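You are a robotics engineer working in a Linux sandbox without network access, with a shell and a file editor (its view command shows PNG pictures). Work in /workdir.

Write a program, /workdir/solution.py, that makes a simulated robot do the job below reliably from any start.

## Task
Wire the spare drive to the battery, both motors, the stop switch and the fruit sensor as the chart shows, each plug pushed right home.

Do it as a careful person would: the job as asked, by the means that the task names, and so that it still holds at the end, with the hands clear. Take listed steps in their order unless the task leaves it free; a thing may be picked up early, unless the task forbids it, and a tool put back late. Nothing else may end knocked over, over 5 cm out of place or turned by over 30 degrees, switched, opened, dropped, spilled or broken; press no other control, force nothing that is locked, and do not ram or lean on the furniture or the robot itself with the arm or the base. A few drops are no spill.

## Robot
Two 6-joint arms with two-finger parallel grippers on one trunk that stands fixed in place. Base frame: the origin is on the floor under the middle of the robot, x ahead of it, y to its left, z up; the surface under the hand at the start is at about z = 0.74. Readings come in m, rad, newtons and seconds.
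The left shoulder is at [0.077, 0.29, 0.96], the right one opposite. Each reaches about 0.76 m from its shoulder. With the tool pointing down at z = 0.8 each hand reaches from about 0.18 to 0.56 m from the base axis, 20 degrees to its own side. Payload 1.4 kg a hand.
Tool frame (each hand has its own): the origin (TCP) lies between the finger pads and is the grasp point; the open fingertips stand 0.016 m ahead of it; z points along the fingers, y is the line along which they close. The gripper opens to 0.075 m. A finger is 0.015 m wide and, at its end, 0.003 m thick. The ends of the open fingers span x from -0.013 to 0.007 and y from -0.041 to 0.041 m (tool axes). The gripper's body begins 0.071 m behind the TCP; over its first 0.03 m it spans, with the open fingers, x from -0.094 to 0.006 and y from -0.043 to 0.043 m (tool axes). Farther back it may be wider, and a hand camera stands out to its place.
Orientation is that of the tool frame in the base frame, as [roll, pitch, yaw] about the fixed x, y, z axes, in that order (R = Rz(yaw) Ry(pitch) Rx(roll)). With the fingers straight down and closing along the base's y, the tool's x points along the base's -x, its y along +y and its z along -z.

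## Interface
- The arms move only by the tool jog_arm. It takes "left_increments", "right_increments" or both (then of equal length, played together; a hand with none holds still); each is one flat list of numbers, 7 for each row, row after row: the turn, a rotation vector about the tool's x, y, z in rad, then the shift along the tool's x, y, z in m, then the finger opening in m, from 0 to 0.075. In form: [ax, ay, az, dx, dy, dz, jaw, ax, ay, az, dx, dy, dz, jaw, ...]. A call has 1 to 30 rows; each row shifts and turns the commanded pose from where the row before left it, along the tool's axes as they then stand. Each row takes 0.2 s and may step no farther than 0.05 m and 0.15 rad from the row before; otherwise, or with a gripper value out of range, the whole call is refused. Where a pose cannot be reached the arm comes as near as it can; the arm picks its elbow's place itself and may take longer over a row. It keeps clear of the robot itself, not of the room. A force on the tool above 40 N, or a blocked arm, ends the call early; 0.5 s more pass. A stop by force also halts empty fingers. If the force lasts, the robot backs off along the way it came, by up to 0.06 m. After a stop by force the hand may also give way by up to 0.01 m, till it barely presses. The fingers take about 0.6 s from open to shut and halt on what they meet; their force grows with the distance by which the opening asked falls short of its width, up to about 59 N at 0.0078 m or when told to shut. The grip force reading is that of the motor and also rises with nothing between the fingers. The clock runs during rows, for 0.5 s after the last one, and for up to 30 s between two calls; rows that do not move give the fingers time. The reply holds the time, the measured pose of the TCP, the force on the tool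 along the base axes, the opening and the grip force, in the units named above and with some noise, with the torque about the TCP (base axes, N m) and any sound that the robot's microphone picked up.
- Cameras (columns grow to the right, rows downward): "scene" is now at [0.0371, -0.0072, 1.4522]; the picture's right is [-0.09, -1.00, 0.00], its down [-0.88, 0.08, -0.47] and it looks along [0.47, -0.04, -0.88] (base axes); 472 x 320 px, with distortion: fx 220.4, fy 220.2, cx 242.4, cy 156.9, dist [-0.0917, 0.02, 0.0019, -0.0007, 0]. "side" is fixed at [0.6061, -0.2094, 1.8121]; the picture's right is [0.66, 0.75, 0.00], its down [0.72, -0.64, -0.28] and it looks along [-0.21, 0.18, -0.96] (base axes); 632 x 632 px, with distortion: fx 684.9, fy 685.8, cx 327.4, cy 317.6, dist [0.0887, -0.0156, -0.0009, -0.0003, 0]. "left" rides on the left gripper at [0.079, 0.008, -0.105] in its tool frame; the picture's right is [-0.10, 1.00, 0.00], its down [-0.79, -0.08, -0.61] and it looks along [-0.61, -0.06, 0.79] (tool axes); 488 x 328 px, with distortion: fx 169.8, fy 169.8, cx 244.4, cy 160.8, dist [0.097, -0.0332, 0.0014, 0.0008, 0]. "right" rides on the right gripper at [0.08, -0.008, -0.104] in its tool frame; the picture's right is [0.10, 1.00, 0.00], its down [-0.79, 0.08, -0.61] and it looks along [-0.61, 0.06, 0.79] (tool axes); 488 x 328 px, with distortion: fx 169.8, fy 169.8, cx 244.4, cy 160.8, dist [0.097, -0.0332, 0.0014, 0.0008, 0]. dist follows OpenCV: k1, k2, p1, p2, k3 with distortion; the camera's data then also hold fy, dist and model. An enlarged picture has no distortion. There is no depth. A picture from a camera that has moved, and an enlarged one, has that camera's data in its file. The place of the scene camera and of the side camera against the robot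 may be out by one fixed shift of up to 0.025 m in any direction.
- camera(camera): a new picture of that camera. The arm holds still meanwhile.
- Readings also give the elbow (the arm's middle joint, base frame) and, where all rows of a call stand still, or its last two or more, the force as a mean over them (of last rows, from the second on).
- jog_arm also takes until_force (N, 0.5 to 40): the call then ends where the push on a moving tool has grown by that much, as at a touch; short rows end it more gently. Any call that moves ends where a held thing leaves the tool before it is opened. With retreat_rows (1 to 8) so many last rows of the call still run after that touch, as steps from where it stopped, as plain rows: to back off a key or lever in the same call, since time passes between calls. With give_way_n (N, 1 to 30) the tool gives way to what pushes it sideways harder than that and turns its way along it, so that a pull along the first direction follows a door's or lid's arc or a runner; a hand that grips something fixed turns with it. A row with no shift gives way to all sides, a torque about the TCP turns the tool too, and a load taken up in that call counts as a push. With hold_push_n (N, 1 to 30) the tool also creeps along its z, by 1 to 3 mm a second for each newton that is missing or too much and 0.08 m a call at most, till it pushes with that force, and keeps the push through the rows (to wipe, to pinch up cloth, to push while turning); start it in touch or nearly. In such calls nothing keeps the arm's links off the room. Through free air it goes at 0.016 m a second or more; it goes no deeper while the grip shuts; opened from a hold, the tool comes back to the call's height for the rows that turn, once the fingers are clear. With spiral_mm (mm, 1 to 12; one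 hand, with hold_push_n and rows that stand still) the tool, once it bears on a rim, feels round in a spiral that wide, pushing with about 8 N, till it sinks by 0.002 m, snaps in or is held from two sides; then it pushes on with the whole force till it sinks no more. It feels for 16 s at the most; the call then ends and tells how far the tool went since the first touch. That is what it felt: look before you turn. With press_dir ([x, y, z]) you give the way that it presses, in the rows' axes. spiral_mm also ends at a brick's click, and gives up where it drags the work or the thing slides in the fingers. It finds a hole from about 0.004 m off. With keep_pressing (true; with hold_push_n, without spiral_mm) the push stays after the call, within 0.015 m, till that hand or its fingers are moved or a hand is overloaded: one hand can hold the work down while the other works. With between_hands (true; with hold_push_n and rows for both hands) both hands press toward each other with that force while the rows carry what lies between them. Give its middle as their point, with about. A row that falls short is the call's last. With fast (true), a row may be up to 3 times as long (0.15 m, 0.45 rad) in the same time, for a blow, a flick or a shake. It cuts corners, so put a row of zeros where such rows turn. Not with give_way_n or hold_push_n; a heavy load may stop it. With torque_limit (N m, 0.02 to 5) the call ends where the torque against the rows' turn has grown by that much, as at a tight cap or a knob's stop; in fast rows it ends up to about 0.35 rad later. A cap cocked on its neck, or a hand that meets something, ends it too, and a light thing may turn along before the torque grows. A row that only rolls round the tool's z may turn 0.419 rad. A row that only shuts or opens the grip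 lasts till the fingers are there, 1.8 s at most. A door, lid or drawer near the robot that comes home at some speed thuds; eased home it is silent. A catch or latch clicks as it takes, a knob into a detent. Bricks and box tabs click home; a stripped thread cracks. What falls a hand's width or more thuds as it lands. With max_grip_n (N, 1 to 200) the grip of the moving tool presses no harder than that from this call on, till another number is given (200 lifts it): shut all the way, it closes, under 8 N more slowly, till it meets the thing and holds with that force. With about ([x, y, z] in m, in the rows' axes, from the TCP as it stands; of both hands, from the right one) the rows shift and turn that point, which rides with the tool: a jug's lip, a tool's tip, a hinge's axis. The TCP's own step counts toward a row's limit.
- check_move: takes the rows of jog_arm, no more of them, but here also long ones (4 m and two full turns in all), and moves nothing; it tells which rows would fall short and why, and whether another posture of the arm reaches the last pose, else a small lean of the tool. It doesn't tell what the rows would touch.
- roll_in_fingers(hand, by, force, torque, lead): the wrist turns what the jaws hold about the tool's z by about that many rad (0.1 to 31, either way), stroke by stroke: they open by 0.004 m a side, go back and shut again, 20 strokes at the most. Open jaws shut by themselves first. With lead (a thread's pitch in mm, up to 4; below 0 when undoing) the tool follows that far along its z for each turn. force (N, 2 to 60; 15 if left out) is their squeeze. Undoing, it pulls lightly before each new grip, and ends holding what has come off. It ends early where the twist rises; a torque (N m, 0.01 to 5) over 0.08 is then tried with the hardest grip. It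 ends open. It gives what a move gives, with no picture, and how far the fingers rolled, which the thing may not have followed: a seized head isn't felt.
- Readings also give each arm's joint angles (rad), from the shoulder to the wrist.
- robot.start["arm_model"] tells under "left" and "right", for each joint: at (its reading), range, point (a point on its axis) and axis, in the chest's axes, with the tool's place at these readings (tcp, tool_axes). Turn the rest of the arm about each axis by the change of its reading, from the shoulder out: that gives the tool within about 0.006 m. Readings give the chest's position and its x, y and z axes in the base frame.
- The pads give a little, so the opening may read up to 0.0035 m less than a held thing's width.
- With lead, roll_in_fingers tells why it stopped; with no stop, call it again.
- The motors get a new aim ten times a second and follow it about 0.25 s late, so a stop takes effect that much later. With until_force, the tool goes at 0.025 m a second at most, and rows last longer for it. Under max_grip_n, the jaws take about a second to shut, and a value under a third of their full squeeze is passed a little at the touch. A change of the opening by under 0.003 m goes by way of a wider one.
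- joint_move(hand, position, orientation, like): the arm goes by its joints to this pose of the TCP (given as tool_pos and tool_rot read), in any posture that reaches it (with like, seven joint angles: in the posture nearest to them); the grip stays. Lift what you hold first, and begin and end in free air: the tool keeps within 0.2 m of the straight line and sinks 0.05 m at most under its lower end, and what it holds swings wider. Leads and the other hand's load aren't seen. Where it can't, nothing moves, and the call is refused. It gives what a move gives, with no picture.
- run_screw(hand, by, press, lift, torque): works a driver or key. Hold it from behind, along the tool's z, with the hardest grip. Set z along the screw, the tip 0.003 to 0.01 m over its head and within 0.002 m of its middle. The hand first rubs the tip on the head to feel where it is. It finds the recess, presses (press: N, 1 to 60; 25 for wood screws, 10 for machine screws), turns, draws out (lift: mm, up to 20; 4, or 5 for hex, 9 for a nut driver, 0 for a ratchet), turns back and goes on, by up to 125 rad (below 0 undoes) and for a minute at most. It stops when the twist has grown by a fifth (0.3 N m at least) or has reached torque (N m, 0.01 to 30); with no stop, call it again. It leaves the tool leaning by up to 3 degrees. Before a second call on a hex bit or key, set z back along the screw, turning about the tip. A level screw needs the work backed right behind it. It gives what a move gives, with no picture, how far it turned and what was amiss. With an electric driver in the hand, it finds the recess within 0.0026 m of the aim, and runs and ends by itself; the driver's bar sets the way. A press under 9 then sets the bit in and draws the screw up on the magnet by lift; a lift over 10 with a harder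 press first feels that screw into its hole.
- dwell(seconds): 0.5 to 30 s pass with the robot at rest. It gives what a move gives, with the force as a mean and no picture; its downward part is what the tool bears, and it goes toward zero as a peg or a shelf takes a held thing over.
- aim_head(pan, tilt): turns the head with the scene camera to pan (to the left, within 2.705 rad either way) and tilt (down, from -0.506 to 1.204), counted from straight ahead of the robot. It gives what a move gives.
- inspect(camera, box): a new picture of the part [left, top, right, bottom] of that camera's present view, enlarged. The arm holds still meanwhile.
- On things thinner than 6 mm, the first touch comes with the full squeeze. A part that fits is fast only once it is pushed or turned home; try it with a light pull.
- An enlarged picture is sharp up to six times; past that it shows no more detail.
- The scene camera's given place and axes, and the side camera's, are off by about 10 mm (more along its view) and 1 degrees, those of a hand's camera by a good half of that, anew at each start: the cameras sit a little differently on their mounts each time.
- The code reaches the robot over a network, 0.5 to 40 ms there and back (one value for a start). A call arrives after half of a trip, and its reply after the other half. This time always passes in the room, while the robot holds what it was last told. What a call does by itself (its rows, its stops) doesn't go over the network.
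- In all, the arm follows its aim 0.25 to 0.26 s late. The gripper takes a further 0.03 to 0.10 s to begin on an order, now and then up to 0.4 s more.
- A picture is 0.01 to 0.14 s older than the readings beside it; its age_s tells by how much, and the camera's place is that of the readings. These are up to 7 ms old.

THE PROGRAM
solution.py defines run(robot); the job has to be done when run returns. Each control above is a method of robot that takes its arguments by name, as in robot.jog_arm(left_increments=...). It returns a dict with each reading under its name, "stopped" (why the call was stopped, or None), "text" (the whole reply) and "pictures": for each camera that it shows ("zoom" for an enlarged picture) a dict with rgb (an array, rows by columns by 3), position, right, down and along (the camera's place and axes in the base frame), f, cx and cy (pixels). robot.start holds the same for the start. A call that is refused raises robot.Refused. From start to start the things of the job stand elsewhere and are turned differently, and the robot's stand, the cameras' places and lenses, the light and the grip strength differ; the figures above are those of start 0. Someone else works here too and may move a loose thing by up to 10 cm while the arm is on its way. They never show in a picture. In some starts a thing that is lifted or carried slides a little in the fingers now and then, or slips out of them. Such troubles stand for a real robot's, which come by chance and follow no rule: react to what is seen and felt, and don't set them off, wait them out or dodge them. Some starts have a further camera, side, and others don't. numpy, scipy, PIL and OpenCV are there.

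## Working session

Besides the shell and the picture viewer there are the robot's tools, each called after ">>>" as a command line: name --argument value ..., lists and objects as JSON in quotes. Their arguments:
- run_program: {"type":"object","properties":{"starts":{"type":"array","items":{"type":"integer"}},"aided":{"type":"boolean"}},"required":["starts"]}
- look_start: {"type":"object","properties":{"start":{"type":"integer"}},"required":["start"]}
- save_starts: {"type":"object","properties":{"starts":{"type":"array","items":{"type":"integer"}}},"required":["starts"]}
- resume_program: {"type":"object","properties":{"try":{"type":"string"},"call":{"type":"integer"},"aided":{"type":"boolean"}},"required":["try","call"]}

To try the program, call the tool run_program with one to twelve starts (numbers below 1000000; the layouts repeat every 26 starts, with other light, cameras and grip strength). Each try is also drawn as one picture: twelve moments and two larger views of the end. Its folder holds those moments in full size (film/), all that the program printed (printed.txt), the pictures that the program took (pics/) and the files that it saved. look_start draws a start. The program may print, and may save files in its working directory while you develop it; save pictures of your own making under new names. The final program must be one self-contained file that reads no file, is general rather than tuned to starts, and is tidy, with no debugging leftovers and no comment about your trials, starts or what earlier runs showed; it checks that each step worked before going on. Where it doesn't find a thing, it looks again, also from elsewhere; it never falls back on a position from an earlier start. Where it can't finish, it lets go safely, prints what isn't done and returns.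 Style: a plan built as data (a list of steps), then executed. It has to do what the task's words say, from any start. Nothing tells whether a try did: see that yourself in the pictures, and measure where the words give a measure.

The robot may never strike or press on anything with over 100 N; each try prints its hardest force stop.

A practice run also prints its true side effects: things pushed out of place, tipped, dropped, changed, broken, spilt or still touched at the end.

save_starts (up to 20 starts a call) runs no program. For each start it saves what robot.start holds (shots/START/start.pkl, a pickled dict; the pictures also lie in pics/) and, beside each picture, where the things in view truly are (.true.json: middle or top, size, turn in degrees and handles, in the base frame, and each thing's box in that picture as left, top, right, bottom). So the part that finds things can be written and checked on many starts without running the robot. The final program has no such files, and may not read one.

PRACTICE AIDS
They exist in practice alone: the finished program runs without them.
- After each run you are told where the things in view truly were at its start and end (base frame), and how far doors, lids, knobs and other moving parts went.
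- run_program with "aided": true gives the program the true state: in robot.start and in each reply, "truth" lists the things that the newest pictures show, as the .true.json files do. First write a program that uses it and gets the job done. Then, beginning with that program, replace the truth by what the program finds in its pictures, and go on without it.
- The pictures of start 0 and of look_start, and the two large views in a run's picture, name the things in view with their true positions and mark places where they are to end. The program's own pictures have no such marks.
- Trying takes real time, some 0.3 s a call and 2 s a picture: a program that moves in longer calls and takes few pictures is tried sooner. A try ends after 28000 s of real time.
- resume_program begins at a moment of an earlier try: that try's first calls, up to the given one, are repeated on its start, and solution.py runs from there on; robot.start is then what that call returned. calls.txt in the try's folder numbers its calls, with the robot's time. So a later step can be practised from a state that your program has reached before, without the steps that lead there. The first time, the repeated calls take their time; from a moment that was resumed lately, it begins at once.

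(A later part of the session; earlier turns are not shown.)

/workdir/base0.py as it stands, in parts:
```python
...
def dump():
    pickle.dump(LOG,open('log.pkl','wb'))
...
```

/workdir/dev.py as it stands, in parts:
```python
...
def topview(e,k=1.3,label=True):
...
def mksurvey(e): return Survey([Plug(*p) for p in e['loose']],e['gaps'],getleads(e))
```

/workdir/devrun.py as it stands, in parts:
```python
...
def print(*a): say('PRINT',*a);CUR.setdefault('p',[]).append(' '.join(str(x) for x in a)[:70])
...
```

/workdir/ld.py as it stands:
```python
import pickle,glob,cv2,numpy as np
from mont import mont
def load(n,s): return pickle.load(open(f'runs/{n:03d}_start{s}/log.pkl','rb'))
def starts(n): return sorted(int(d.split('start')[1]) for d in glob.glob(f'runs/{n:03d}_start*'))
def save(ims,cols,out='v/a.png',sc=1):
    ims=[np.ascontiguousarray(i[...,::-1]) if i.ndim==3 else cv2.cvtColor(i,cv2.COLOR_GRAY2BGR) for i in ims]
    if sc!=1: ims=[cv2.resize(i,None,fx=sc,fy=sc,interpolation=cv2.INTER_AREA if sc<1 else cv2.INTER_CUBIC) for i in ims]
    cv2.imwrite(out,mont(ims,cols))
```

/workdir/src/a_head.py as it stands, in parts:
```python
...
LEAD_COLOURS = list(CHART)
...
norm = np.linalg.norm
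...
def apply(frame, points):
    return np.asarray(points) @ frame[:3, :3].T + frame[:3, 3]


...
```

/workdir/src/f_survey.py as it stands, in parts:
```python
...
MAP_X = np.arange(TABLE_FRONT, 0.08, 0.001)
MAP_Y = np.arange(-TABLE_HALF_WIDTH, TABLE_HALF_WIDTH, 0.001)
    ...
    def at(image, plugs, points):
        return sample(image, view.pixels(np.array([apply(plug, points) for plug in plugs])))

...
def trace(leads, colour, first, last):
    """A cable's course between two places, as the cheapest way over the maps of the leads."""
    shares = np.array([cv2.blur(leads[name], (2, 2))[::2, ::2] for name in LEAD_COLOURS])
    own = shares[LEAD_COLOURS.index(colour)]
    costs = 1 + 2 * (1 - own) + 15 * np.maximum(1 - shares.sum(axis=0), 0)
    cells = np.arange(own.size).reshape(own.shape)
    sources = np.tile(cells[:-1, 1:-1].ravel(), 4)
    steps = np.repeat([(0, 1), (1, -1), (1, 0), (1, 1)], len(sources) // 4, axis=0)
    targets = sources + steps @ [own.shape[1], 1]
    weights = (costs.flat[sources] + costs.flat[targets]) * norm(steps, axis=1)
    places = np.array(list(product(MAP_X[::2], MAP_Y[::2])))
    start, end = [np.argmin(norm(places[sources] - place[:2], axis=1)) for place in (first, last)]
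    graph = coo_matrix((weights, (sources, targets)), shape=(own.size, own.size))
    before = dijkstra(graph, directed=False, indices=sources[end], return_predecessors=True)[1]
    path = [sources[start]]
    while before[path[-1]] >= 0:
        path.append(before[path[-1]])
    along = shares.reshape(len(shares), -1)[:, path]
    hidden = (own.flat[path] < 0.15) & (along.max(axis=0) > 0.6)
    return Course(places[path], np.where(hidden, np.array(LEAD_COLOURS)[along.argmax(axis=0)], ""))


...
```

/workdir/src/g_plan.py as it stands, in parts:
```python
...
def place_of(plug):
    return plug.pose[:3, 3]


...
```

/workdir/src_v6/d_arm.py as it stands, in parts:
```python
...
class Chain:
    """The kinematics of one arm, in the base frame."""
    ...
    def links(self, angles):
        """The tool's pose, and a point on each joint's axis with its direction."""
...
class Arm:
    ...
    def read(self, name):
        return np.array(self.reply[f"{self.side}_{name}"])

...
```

```bash
cd /workdir && cp -r src src_v6b 2>/dev/null; sed -i 's/costs = 1 + 2 \* (1 - own) + 15 \* np.maximum/costs = 1 + 2 * (1 - own) + 40 * np.maximum/' src/f_survey.py && cat > t42.py <<'E'
from dev import *
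import re
rows=[]
for run in (22,25,26,27,30,31,33):
  for s in starts(run):
    try: L=load(run,s)
    except Exception: continue
    T=open('runs/%03d_start%d/log.txt'%(run,s)).read().split('\n');lifted=[]
    S=[e for e in L if e['k']=='survey']
    for e,e2 in zip(S,S[1:]):
        mv=[t for t in T[e['n']:e['n']+2] if 'MOVE' in t]
        if not mv: continue
        w=mv[0].split();action,side,colour=w[4:7]
        br=re.findall(r'\[([^]]*)\]',mv[0]);was=list(lifted);lifted.append(colour)
        if mv[0].endswith('None') or 'leads' not in e: continue
        try: sv=mksurvey(e)
        except Exception as x: continue
        pl=np.array(br[0].split(),float)[3:5]/1e3;ho=np.array(br[-1].split(),float)
        mine=[p for p in sv.loose if p.colour==colour]
        if len(mine)<2: continue
        mine.sort(key=lambda p:norm(place_of(p)[:2]-pl))
        pts,under=trace(sv.leads,colour,*[apply(p.pose,[-.03,0,0]) for p in mine])
        arc=np.r_[0,np.cumsum(norm(np.diff(pts,axis=0),axis=1))]
        cr=arc[np.cumsum(under!='')>=2];d=cr[0] if len(cr) else 9
        if (mine[0].covered<-0.01).any(): d=-0.01
        disp={}
        for p in sv.loose:
            if p.colour!=colour:
                q=[norm(Q[:3,3]-place_of(p)) for c,Q,_ in e2['loose'] if c==p.colour]
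                disp[p.colour]=max(disp.get(p.colour,0),min(q,default=.999))
        c=max(disp,key=disp.get,default=None)
        way=np.sign(pl[1]-pts[min(75,len(pts)-1),1])
        rows.append((d,run,s,e['n'],colour,side,arc[-1],way*(ho[1]/1e3-pts[0,1]),ho[0],c,disp.get(c,0),sorted(set(under)-{''})))
pickle.dump(rows,open('t42.pkl','wb'))
print(len(rows),'hoists; no crossing:',sum(r[0]==9 for r in rows))
for r in sorted(rows):
    if r[0]<0.13 or r[10]>0.04: print('d %.3f run %d %d n%d %s %s len %.2f foot %.2f draw %d | %s %.3f'%r[:11],*r[11])
E
python t42.py
```

```text
391 hoists; no crossing: 167
d -0.010 run 22 1 n274 blue left len 0.43 foot 0.03 draw -125 | yellow 0.008 red
d -0.010 run 22 4 n271 white right len 0.43 foot 0.03 draw -125 | green 0.001 yellow
d -0.010 run 22 7 n164 white right len 0.44 foot 0.03 draw -125 | green 0.000 yellow
d -0.010 run 25 9 n85 green right len 0.43 foot 0.03 draw 0 | white 0.354 blue red white
d -0.010 run 26 9 n75 green right len 0.43 foot 0.03 draw 0 | white 0.369 blue red white
d -0.010 run 26 13 n43 blue left len 0.43 foot -0.44 draw 0 | white 0.004
d -0.010 run 26 17 n77 green left len 0.51 foot 0.06 draw -34 | white 0.000 blue red
d -0.010 run 27 25 n77 green left len 0.44 foot 0.03 draw -2 | yellow 0.000 blue red
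d -0.010 run 27 28 n38 blue left len 0.43 foot -0.44 draw 0 | green 0.030
d -0.010 run 31 28 n38 blue left len 0.43 foot -0.44 draw 0 | yellow 0.021
d -0.010 run 33 2089 n75 green right len 0.43 foot 0.03 draw 0 | white 0.405 blue red white
d -0.010 run 33 2094 n81 green right len 0.44 foot 0.03 draw 0 | yellow 0.033 blue red
d 0.005 run 22 7 n117 yellow right len 0.42 foot 0.03 draw -125 | green 0.000 blue
d 0.005 run 33 2089 n128 white right len 0.18 foot 0.01 draw 0 | green 0.999 green
d 0.016 run 22 5 n247 green right len 0.42 foot 0.02 draw -125 | None 0.000 white yellow
d 0.019 run 33 2095 n118 white right len 0.46 foot 0.03 draw 0 | green 0.093 green yellow
d 0.027 run 22 0 n108 green right len 0.43 foot 0.03 draw -125 | yellow 0.003 blue red
d 0.029 run 27 26 n76 green right len 0.43 foot 0.13 draw -100 | yellow 0.001 blue red
d 0.030 run 22 4 n47 blue left len 0.43 foot 0.03 draw -125 | yellow 0.002 red
d 0.030 run 31 1014 n73 green right len 0.43 foot 0.13 draw -102 | yellow 0.001 blue red
d 0.032 run 22 4 n185 green right len 0.43 foot 0.03 draw -125 | red 0.000 blue red
d 0.034 run 25 4 n89 green right len 0.43 foot 0.13 draw -96 | white 0.018 blue red white
d 0.034 run 31 31 n198 green right len 0.44 foot 0.03 draw 0 | blue 0.026 blue white yellow
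d 0.034 run 27 28 n82 green right len 0.44 foot 0.09 draw -58 | white 0.285 blue red white
d 0.041 run 26 9 n128 white right len 0.42 foot 0.01 draw 0 | green 0.116 green
d 0.045 run 22 0 n27 red left len 0.42 foot 0.03 draw -125 | yellow 0.030 yellow
d 0.045 run 26 16 n78 green right len 0.43 foot 0.11 draw -84 | white 0.001 blue red
d 0.054 run 25 10 n77 green right len 0.43 foot 0.11 draw -78 | white 0.027 blue red
d 0.054 run 30 1024 n106 green right len 0.43 foot 0.11 draw -78 | yellow 0.001 blue red
d 0.056 run 22 5 n110 green right len 0.44 foot 0.03 draw -125 | white 0.001 blue red
d 0.056 run 33 2096 n209 white right len 0.45 foot 0.11 draw -78 | green 0.012 blue yellow
d 0.069 run 25 1 n81 green right len 0.44 foot 0.09 draw -62 | yellow 0.006 blue red yellow
d 0.070 run 27 20 n74 green right len 0.43 foot 0.09 draw -60 | white 0.001 blue red
d 0.070 run 31 1016 n94 green right len 0.42 foot 0.09 draw -64 | white 0.052 blue red
d 0.071 run 26 12 n82 green left len 0.43 foot 0.09 draw 64 | yellow 0.000 blue red
d 0.072 run 31 1020 n163 green right len 0.44 foot 0.09 draw -58 | None 0.000 white yellow
d 0.074 run 22 4 n210 green right len 0.43 foot -0.43 draw -125 | white 0.001 yellow
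d 0.074 run 31 1015 n81 green right len 0.43 foot 0.09 draw -58 | yellow 0.078 blue red
d 0.077 run 33 2095 n73 green right len 0.43 foot 0.09 draw -56 | white 0.001 blue red white
d 0.079 run 27 31 n73 green left len 0.43 foot 0.09 draw 58 | white 0.000 blue red
d 0.079 run 31 31 n73 green left len 0.43 foot 0.09 draw 58 | yellow 0.001 blue red
d 0.079 run 26 15 n73 green right len 0.43 foot 0.09 draw -56 | white 0.001 blue red white
d 0.080 run 25 6 n82 green right len 0.43 foot 0.08 draw -54 | white 0.001 blue red
d 0.080 run 27 25 n129 white right len 0.45 foot 0.03 draw 0 | green 0.009 blue green yellow
d 0.081 run 22 6 n101 green right len 0.44 foot 0.03 draw -125 | white 0.010 blue red
d 0.085 run 27 23 n90 green right len 0.43 foot 0.08 draw -48 | white 0.000 blue red
d 0.085 run 27 24 n142 green right len 0.44 foot 0.09 draw -58 | yellow 0.002 blue red
d 0.088 run 22 1 n298 blue left len 0.47 foot 0.02 draw -125 | red 0.027 red
d 0.088 run 31 1020 n82 green right len 0.43 foot 0.08 draw -48 | yellow 0.015 blue red
d 0.089 run 26 13 n122 white right len 0.46 foot 0.04 draw -12 | green 0.004 blue green yellow
d 0.092 run 31 28 n84 green right len 0.43 foot 0.07 draw -40 | white 0.007 blue red
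d 0.093 run 27 24 n229 green right len 0.44 foot 0.07 draw -42 | None 0.000 white yellow
d 0.094 run 26 19 n90 green right len 0.43 foot 0.07 draw -38 | yellow 0.000 blue red
d 0.097 run 33 2094 n38 blue left len 0.44 foot 0.01 draw 0 | green 0.001 green
d 0.097 run 31 24 n94 green right len 0.44 foot 0.08 draw -48 | white 0.001 blue red
d 0.098 run 22 5 n263 green right len 0.43 foot 0.00 draw -125 | None 0.000 white yellow
d 0.099 run 27 22 n83 green right len 0.43 foot 0.06 draw -32 | yellow 0.030 blue red
d 0.099 run 22 1 n286 blue left len 0.47 foot 0.01 draw -125 | green 0.000 red
d 0.099 run 26 14 n38 blue left len 0.44 foot 0.01 draw 0 | green 0.021 green
d 0.100 run 22 4 n197 green left len 0.44 foot 0.01 draw -125 | yellow 0.001 blue red
d 0.100 run 33 2094 n46 blue left len 0.44 foot 0.01 draw 0 | green 0.020 green
d 0.100 run 22 2 n110 green right len 0.43 foot 0.00 draw -125 | white 0.026 blue red
d 0.101 run 27 28 n90 yellow right len 0.43 foot 0.04 draw -8 | white 0.243 white
d 0.107 run 22 0 n163 green right len 0.43 foot 0.01 draw -125 | white 0.000 yellow
d 0.108 run 33 2096 n156 green left len 0.43 foot 0.05 draw 22 | white 0.190 blue red
d 0.110 run 31 1022 n75 green left len 0.43 foot 0.05 draw 22 | white 0.003 blue red
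d 0.111 run 25 1 n3 red left len 0.44 foot 0.03 draw 0 | yellow 0.110 yellow
d 0.111 run 25 8 n73 green left len 0.43 foot 0.05 draw 22 | white 0.003 blue red
d 0.115 run 26 19 n133 white right len 0.45 foot 0.06 draw 26 | green 0.000 yellow
d 0.117 run 27 28 n141 white right len 0.37 foot 0.06 draw -36 | green 0.001 yellow
d 0.119 run 22 7 n223 green right len 0.42 foot -0.01 draw -125 | None 0.000 white yellow
d 0.121 run 27 21 n113 green right len 0.44 foot 0.04 draw -14 | white 0.000 blue red
d 0.143 run 26 18 n82 green right len 0.43 foot 0.02 draw 0 | yellow 0.062 blue red
d 0.144 run 22 6 n3 blue left len 0.43 foot -0.03 draw -125 | red 0.072 red
d 0.172 run 26 11 n73 green right len 0.43 foot -0.01 draw 0 | white 0.052 blue red white
d 0.179 run 22 5 n144 yellow right len 0.43 foot -0.05 draw -125 | green 0.070 green
d 0.198 run 25 1 n124 white right len 0.54 foot -0.03 draw 0 | green 0.073 yellow
d 0.206 run 22 4 n137 blue left len 0.46 foot -0.06 draw -125 | white 0.467 red
d 0.240 run 25 8 n127 white right len 0.44 foot -0.07 draw 0 | green 0.045 green yellow
d 0.258 run 33 2095 n145 white right len 0.51 foot -0.07 draw 0 | green 0.354 green
d 0.261 run 26 9 n83 green right len 0.45 foot -0.13 draw 0 | white 0.131 white
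d 0.274 run 27 31 n96 yellow right len 0.43 foot -0.16 draw 0 | white 0.423 green
d 0.292 run 27 25 n93 yellow right len 0.43 foot -0.18 draw 0 | green 0.047 green
d 0.322 run 31 1020 n3 red left len 0.43 foot -0.21 draw 0 | blue 0.109 blue
d 0.323 run 25 6 n3 red left len 0.43 foot -0.21 draw 0 | blue 0.115 blue
d 0.372 run 31 1014 n81 yellow right len 0.43 foot -0.19 draw 0 | white 0.071 blue
d 0.383 run 25 3 n90 yellow right len 0.43 foot -0.20 draw 0 | green 0.063 blue
d 0.392 run 26 18 n90 yellow right len 0.44 foot -0.20 draw 0 | green 0.068 blue
d 9.000 run 22 3 n11 red left len 0.44 foot -0.42 draw -125 | white 0.467
d 9.000 run 22 4 n63 blue left len 0.43 foot -0.39 draw -125 | white 0.057
d 9.000 run 25 9 n3 red left len 0.43 foot -0.44 draw 0 | yellow 0.999
d 9.000 run 26 11 n81 yellow right len 0.42 foot -0.23 draw 0 | white 0.415
```

```bash
cd /workdir && cat > t43.py <<'E'
from dev import *
import sys,re
ims=[]
for a in sys.argv[1:]:
    run,s,n=map(int,a.split(','));L=load(run,s);S=[e for e in L if e['k']=='survey']
    T=open('runs/%03d_start%d/log.txt'%(run,s)).read().split('\n')
    i=[e['n'] for e in S].index(n);e=S[i];mv=[t for t in T[n:n+2] if 'MOVE' in t][0];print(a,mv)
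    colour=mv.split()[6];pl=np.array(re.findall(r'\[([^]]*)\]',mv)[0].split(),float)[3:5]/1e3
    sv=mksurvey(e);mine=sorted([p for p in sv.loose if p.colour==colour],key=lambda p:norm(place_of(p)[:2]-pl))
    pts,under=trace(sv.leads,colour,*[apply(p.pose,[-.03,0,0]) for p in mine])
    k=.8;im=topview(e,k);px=lambda p:(int((0.6-p[1])*1000*k),int((0.06-p[0])*1000*k))
    for p,u in zip(pts,under):
        if u: cv2.circle(im,px(p),2,(0,255,255),-1)
    cv2.circle(im,px(pl),16,(0,0,0),2);cv2.putText(im,a,(60,20),0,.6,(255,255,255),2)
    ims+=[im,topview(S[i+1],k)]
save(ims,2)
E
python t43.py 26,11,81 27,31,96 33,2095,145 27,28,82 27,28,90
```

```text
26,11,81 81 MOVE call 270 insert right yellow [  -8   -5  -96 -191 -353    8] cov [] grasp 0.8 -> Y port [  90 -140  -60] [   0  -96 -120 -420]
27,31,96 96 MOVE call 317 insert right yellow [  -9   -5  -98 -195 -399    8] cov [] grasp 0.0 -> Y port [  90 -130  -20] [   0 -208 -100 -500]
33,2095,145 145 MOVE call 465 insert right white [   2   10  -18  -85 -420    8] cov [] grasp 0.0 -> STOP port [  90 -110 -120] [   0 -344 -120 -480]
27,28,82 82 MOVE call 280 lay_down right green [  11  -18  -91 -108  -50    8] cov [] grasp 2.5 -> None [ -90  -80 -480] [ -58 -108  -80   50]
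27,28,90 90 MOVE call 303 insert right yellow [   2    6  -89 -184 -418    8] cov [] grasp 0.0 -> Y port [  60 -120   60] [  -8 -426 -140 -440]
```

View /workdir/v/a.png

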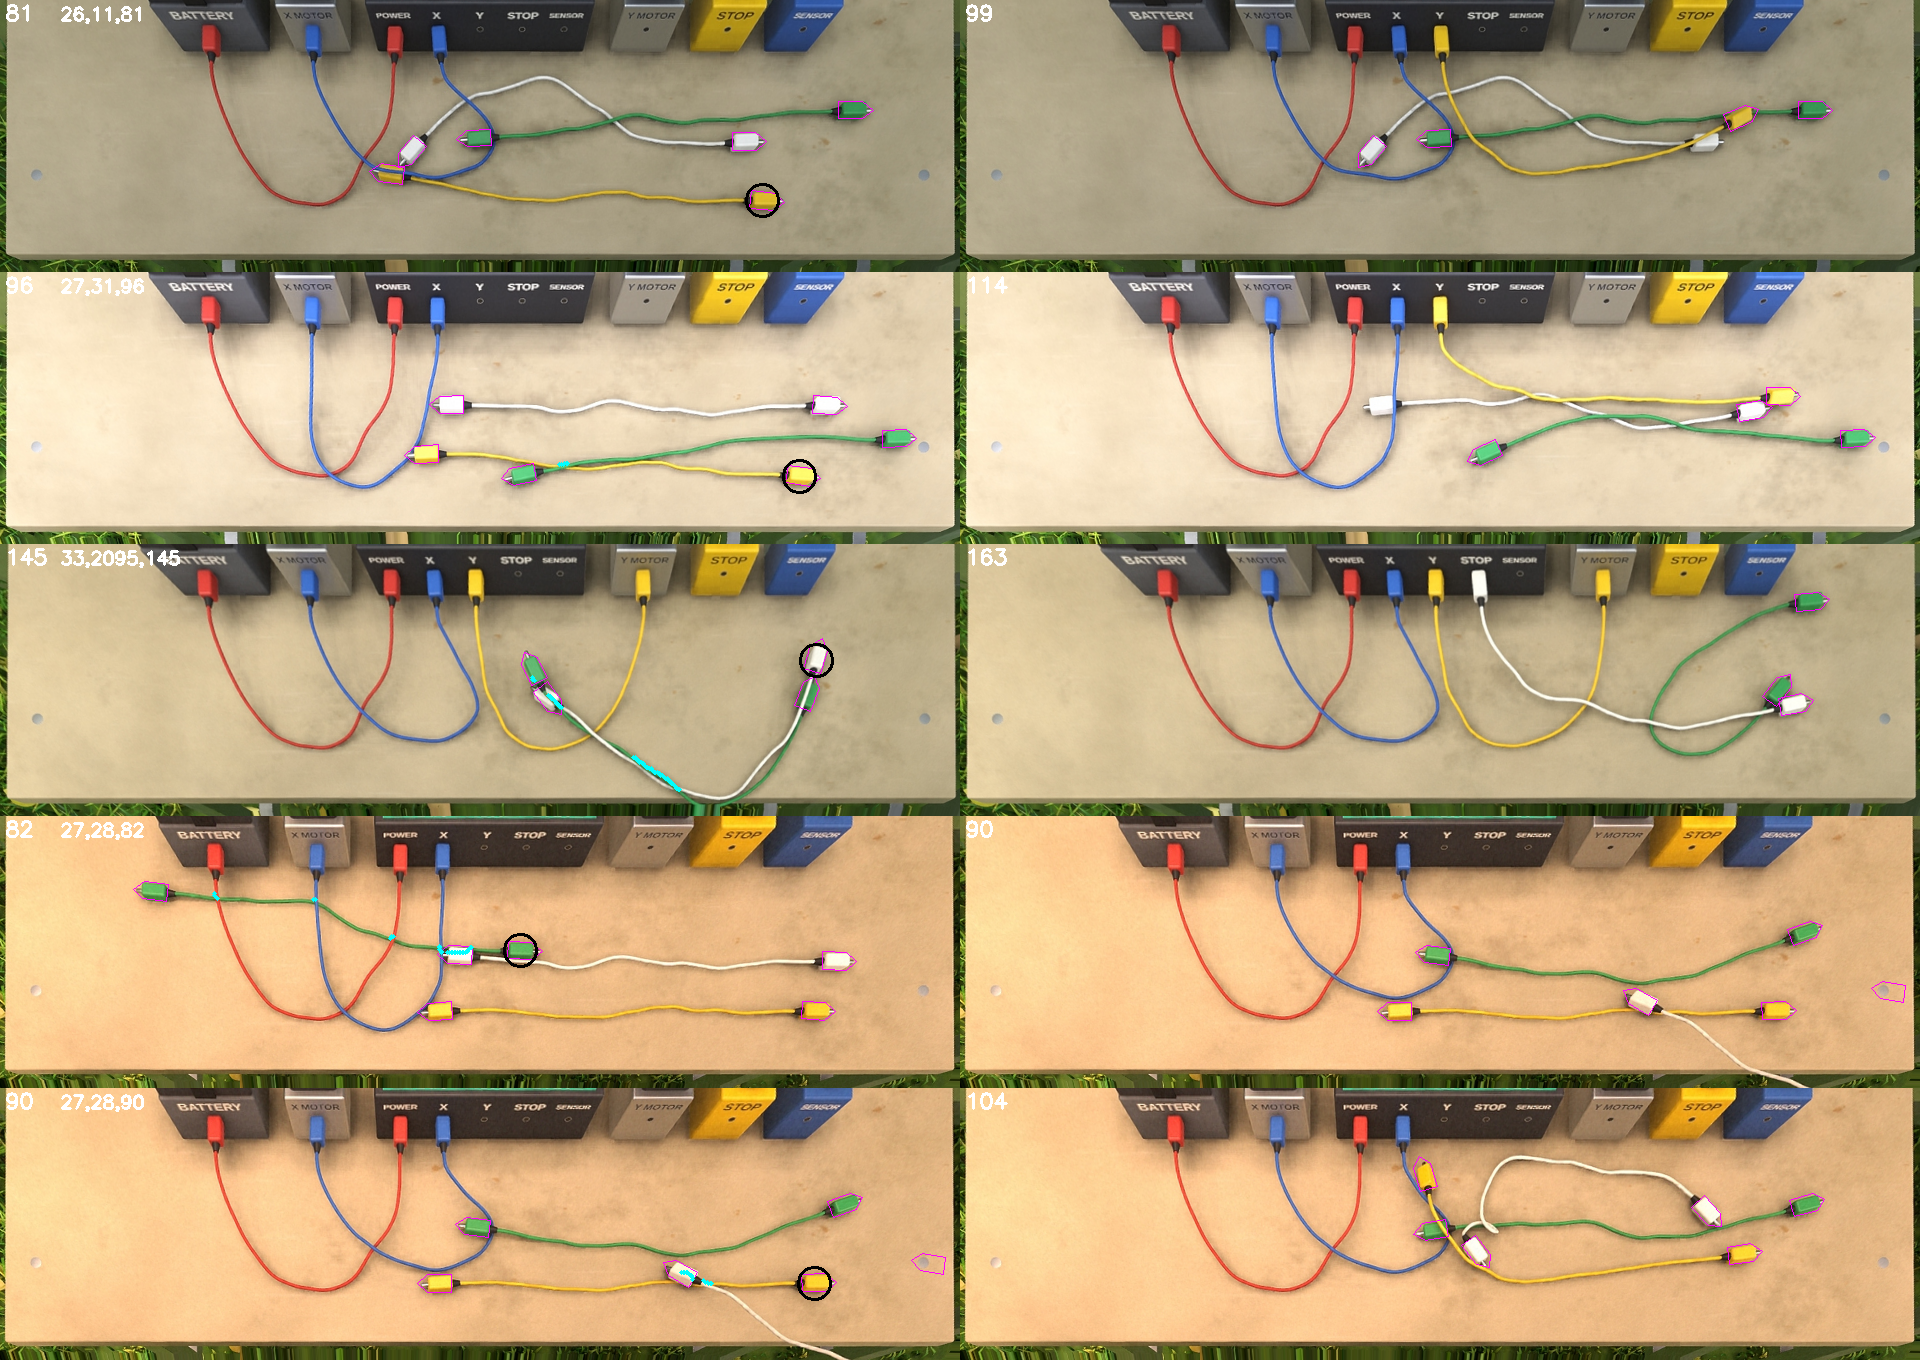

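```bash
cd /workdir && cat > t44.py <<'E'
from dev import *
n=0;rows=[]
for run in (30,31,33):
  for s in starts(run):
    L=load(run,s);P=[e for e in L if e['k']=='plays'][0]['plays']
    T=open('runs/%03d_start%d/log.txt'%(run,s)).read().split('\n')
    st=[e for e in L if e['k']=='start'][0]['start'];c=Chain(st,'left')
    for p in P:
        if len(p)<8 or not len(p[5]): continue
        n+=1;cm=p[5];at=(cm<=c.low+1e-6)|(cm>=c.high-1e-6)
        if cm[:,2].min()<0.6: print(run,s,p[0],p[2],len(cm),'elbow min %.2f at %d end %.2f'%(cm[:,2].min(),cm[:,2].argmin(),cm[-1,2]),'|',T[min(p[0],len(T)-1)][:60])
        rows.append(at.any(axis=0))
print(n,np.sum(rows,axis=0),c.low,c.high)
for e in np.arange(0,1.3,.1):
    q=c.rest.copy();q[2]=e;t,pv,ax=c.links(q);print('%.1f %.4f'%(e,norm(pv[3]-pv[1])),end=' | ')
E
python t44.py
```

```text
30 1024 22 left 7 elbow min 0.45 at 6 end 0.45 | 22 search left [('red', 0.74, [76, -118, 476, 8]), ('green',
30 1024 22 left 26 elbow min 0.40 at 0 end 1.62 | 22 search left [('red', 0.74, [76, -118, 476, 8]), ('green',
30 1024 68 left 7 elbow min 0.45 at 6 end 0.45 | 68 search left [('blue', 0.88, [66, -128, 401, 8]), ('green'
30 1024 68 left 26 elbow min 0.41 at 0 end 1.62 | 68 search left [('blue', 0.88, [66, -128, 401, 8]), ('green'
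30 1024 186 left 7 elbow min 0.45 at 6 end 0.45 | 186 search left [('green', 0.52, [99, -119, -9, 8]), ('green
30 1024 186 left 26 elbow min 0.47 at 0 end 1.62 | 186 search left [('green', 0.52, [99, -119, -9, 8]), ('green
31 28 44 left 5 elbow min 0.59 at 4 end 0.59 | 44    aloft F [ 0.9 -1.8  1.9]
31 28 44 left 28 elbow min 0.58 at 0 end 1.16 | 44    aloft F [ 0.9 -1.8  1.9]
31 31 82 right 28 elbow min 0.55 at 25 end 0.82 | 82    plug [   5.5   -2.2  -30.4 -125.8   89.    10.4] tool 
31 1017 44 left 6 elbow min 0.37 at 4 end 0.58 | 44    aloft F [ 2.2 -2.5  2.7]
31 1017 44 left 27 elbow min 0.58 at 0 end 1.08 | 44    aloft F [ 2.2 -2.5  2.7]
31 1022 46 left 4 elbow min 0.34 at 2 end 0.57 | 46    aloft F [-1.4 -1.3 -1.3]
31 1022 46 left 46 elbow min 0.57 at 0 end 1.52 | 46    aloft F [-1.4 -1.3 -1.3]
33 2095 79 right 6 elbow min 0.23 at 4 end 0.55 | 79    aloft F [-2.6 -3.2 -4.9]
33 2096 69 left 4 elbow min 0.06 at 3 end 0.06 | 69 PRINT Setback with the blue lead: the left arm is held ba
33 2096 70 left 1 elbow min 0.34 at 0 end 0.34 | 70     weak find 53 blue 0.09 0.00 False
33 2096 70 left 1 elbow min 0.33 at 0 end 0.33 | 70     weak find 53 blue 0.09 0.00 False
33 2096 99 left 4 elbow min 0.11 at 3 end 0.11 | 99 PRINT Setback with the blue lead: the left arm is held ba
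33 2096 100 left 1 elbow min 0.39 at 0 end 0.39 | 100     weak find 82 blue 0.08 0.00 False
33 2096 100 left 1 elbow min 0.45 at 0 end 0.45 | 100     weak find 82 blue 0.08 0.00 False
33 2096 100 left 1 elbow min 0.46 at 0 end 0.46 | 100     weak find 82 blue 0.08 0.00 False
33 2096 100 left 1 elbow min 0.41 at 0 end 0.41 | 100     weak find 82 blue 0.08 0.00 False
33 2096 100 left 1 elbow min 0.49 at 0 end 0.49 | 100     weak find 82 blue 0.08 0.00 False
5022 [ 0  0  1 24  0  7] [-2.5531 -1.5059  0.0649 -1.5059  0.0649 -2.0295] [2.9894 2.0295 3.0243 1.5059 3.0767 2.0295]
0.0 0.5125 | 0.1 0.5149 | 0.2 0.5161 | 0.3 0.5160 | 0.4 0.5145 | 0.5 0.5119 | 0.6 0.5079 | 0.7 0.5026 | 0.8 0.4961 | 0.9 0.4884 | 1.0 0.4794 | 1.1 0.4693 | 1.2 0.4580 | 
```

```bash
cd /workdir && cat > t45.py <<'E'
from dev import *
import re,collections
def tr(leads,colour,first,last,k):
    shares = np.array([cv2.blur(leads[name], (2, 2))[::2, ::2] for name in LEAD_COLOURS])
    own = shares[LEAD_COLOURS.index(colour)]
    costs = 1 + k * (1 - own) + 40 * np.maximum(1 - shares.sum(axis=0), 0)
    cells = np.arange(own.size).reshape(own.shape)
    sources = np.tile(cells[:-1, 1:-1].ravel(), 4)
    steps = np.repeat([(0, 1), (1, -1), (1, 0), (1, 1)], len(sources) // 4, axis=0)
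    targets = sources + steps @ [own.shape[1], 1]
    weights = (costs.flat[sources] + costs.flat[targets]) * norm(steps, axis=1)
    places = np.array(list(product(MAP_X[::2], MAP_Y[::2])))
    start, end = [np.argmin(norm(places[sources] - place[:2], axis=1)) for place in (first, last)]
    graph = coo_matrix((weights, (sources, targets)), shape=(own.size, own.size))
    before = dijkstra(graph, directed=False, indices=sources[end], return_predecessors=True)[1]
    path = [sources[start]]
    while before[path[-1]] >= 0: path.append(before[path[-1]])
    return places[path],shares.reshape(5,-1)[:,path]
def crosses(a,b):
    a=a[::3];b=b[::3];out=[]
    p,r=a[:-1,None],np.diff(a,axis=0)[:,None];q,s=b[None,:-1],np.diff(b,axis=0)[None]
    cr=lambda u,v:u[...,0]*v[...,1]-u[...,1]*v[...,0]
    den=cr(r,s)+1e-15;t=cr(q-p,s)/den;u=cr(q-p,r)/den
    return [(3*i,3*j) for i,j in zip(*np.nonzero((t>=0)&(t<1)&(u>=0)&(u<1)))]
lens=[];res=[]
for run in (26,27,31,33):
  for s in starts(run):
    L=load(run,s);T=open('runs/%03d_start%d/log.txt'%(run,s)).read().split('\n');lifted=[]
    for e in [e for e in L if e['k']=='survey']:
        sv=mksurvey(e);C={}
        for c in LEAD_COLOURS:
            m=[p for p in sv.loose if p.colour==c]
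            if len(m)==2 and (lifted and lifted[-1] in('white','green') or not lifted):
                C[c]=tr(sv.leads,c,*[apply(p.pose,[-.03,0,0]) for p in m],8);lens.append((norm(np.diff(C[c][0],axis=0),axis=1).sum(),run,s,e['n'],c))
        for a in C:
            for b in C:
                if a<b:
                    for i,j in crosses(C[a][0],C[b][0]):
                        ia,ib=LEAD_COLOURS.index(a),LEAD_COLOURS.index(b)
                        wa=C[a][1][:,max(0,i-5):i+9];wb=C[b][1][:,max(0,j-5):j+9]
                        hid=lambda w,o,t:int(((w[o]<.15)&(w[t]>.6)).sum());hid2=lambda w,o,t:int(((w[o]<.5)&(w[t]>.5)).sum())
                        last=[c for c in lifted if c in(a,b)]
                        res.append((run,s,e['n'],a,b,last[-1] if last else '?',hid(wa,ia,ib),hid(wb,ib,ia),hid2(wa,ia,ib),hid2(wb,ib,ia)))
        mv=[t for t in T[e['n']:e['n']+2] if 'MOVE' in t]
        if mv: lifted.append(mv[0].split()[6])
print(len(lens),[(round(float(l[0]),2),)+l[1:] for l in sorted(lens) if not .41<l[0]<.48])
for name,(i,j) in dict(strict=(6,7),lax=(8,9)).items():
    kn=[(r[j],r[i]) if r[5]==r[3] else (r[i],r[j]) for r in res if r[5]!='?']
    un=[(max(r[i],r[j]),min(r[i],r[j])) for r in res if r[5]=='?']
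    print(name,'known (lower,upper)',sorted(collections.Counter((min(a,3),min(b,3)) for a,b in kn).items()),'\n   unknown',sorted(collections.Counter((min(a,3),min(b,3)) for a,b in un).items()))
E
python t45.py
```

```text
379 [(0.11, 31, 31, 176, 'blue'), (0.11, 31, 31, 198, 'blue'), (0.19, 33, 2089, 83, 'white'), (0.22, 31, 31, 95, 'blue'), (0.32, 27, 28, 90, 'white'), (0.36, 27, 28, 149, 'white'), (0.49, 27, 21, 3, 'green'), (0.51, 33, 2095, 145, 'white')]
strict known (lower,upper) [((0, 0), 769), ((0, 3), 85), ((1, 0), 11), ((1, 3), 2), ((2, 0), 4), ((3, 0), 273), ((3, 1), 4)] 
   unknown [((0, 0), 2932), ((1, 0), 8), ((2, 0), 9), ((3, 0), 553), ((3, 2), 17), ((3, 3), 18)]
lax known (lower,upper) [((0, 0), 767), ((0, 1), 2), ((0, 3), 85), ((1, 0), 11), ((2, 0), 3), ((2, 3), 2), ((3, 0), 274), ((3, 1), 2), ((3, 2), 2)] 
   unknown [((0, 0), 2927), ((1, 0), 12), ((2, 0), 6), ((3, 0), 557), ((3, 2), 17), ((3, 3), 18)]
```

```bash
cd /workdir && sed -i 's/np.nonzero((t>=0)&/np.nonzero((abs(den)>1e-9)\&(t>=0)\&/' t45.py && cat >> t45.py <<'E'
print([r[:8] for r in res if r[5]!='?' and ((r[7] if r[5]==r[3] else r[6])<2)])
print([r[:8] for r in res if r[5]=='?' and max(r[6:8])<2])
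E
python t45.py
```

```text
379 [(0.11, 31, 31, 176, 'blue'), (0.11, 31, 31, 198, 'blue'), (0.19, 33, 2089, 83, 'white'), (0.22, 31, 31, 95, 'blue'), (0.32, 27, 28, 90, 'white'), (0.36, 27, 28, 149, 'white'), (0.49, 27, 21, 3, 'green'), (0.51, 33, 2095, 145, 'white')]
strict known (lower,upper) [((0, 3), 6), ((1, 3), 2), ((2, 0), 2), ((3, 0), 58), ((3, 1), 2)] 
   unknown [((2, 0), 4), ((3, 0), 82), ((3, 2), 1), ((3, 3), 2)]
lax known (lower,upper) [((0, 3), 6), ((2, 0), 1), ((2, 3), 2), ((3, 0), 59), ((3, 2), 2)] 
   unknown [((3, 0), 86), ((3, 2), 1), ((3, 3), 2)]
[(26, 9, 83, 'green', 'white', 'green', 9, 0), (26, 9, 83, 'green', 'white', 'green', 14, 0), (26, 9, 83, 'green', 'white', 'green', 9, 0), (33, 2095, 145, 'green', 'white', 'white', 0, 6), (33, 2095, 145, 'green', 'white', 'white', 0, 12), (33, 2095, 145, 'green', 'white', 'white', 0, 14), (33, 2095, 145, 'green', 'white', 'white', 1, 8), (33, 2095, 145, 'green', 'white', 'white', 1, 11)]
[]
```

```bash
cd /workdir && sed -i 's/costs = 1 + k \* (1 - own) + 40 \* np.maximum(1 - shares.sum(axis=0), 0)/costs = 1 + k * (1 - own) + 100 * np.maximum(1 - shares.sum(axis=0), 0) ** 2/' t45.py && python t45.py | head -3; python t43.py 33,2089,83 31,31,95 27,28,38 27,21,3
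```

```text
379 [(0.19, 33, 2089, 83, 'white'), (0.22, 31, 31, 95, 'blue'), (0.32, 27, 28, 90, 'white'), (0.36, 27, 28, 149, 'white'), (0.49, 27, 21, 3, 'green'), (0.51, 33, 2095, 145, 'white')]
strict known (lower,upper) [((0, 3), 11), ((2, 0), 2), ((3, 0), 58), ((3, 1), 2)] 
   unknown [((2, 0), 1), ((3, 0), 82), ((3, 2), 1), ((3, 3), 2)]
33,2089,83 83 MOVE call 320 insert right yellow [   6    0   95 -223   62    8] cov [] grasp 0.0 -> Y port [  90 -110    0] [   0 -284  -80 -460]
31,31,95 95 MOVE call 350 insert right yellow [   4    4   87 -165   68    8] cov [] grasp 0.0 -> Y port [  90 -150   20] [   0 -238 -110 -500]
27,28,38 38 MOVE call 175 lay_down left blue [-13  -9  90 -56  81   8] cov [-26  22  24] grasp 4.0 -> None [ 75 -80 480] [   0 -384 -150  -50]
27,21,3 3 MOVE call 89 insert left red [  -1  -10   99 -176  357    8] cov [] grasp 0.0 -> POWER port [ -90 -130  100] [   0 -100 -120  520]
```

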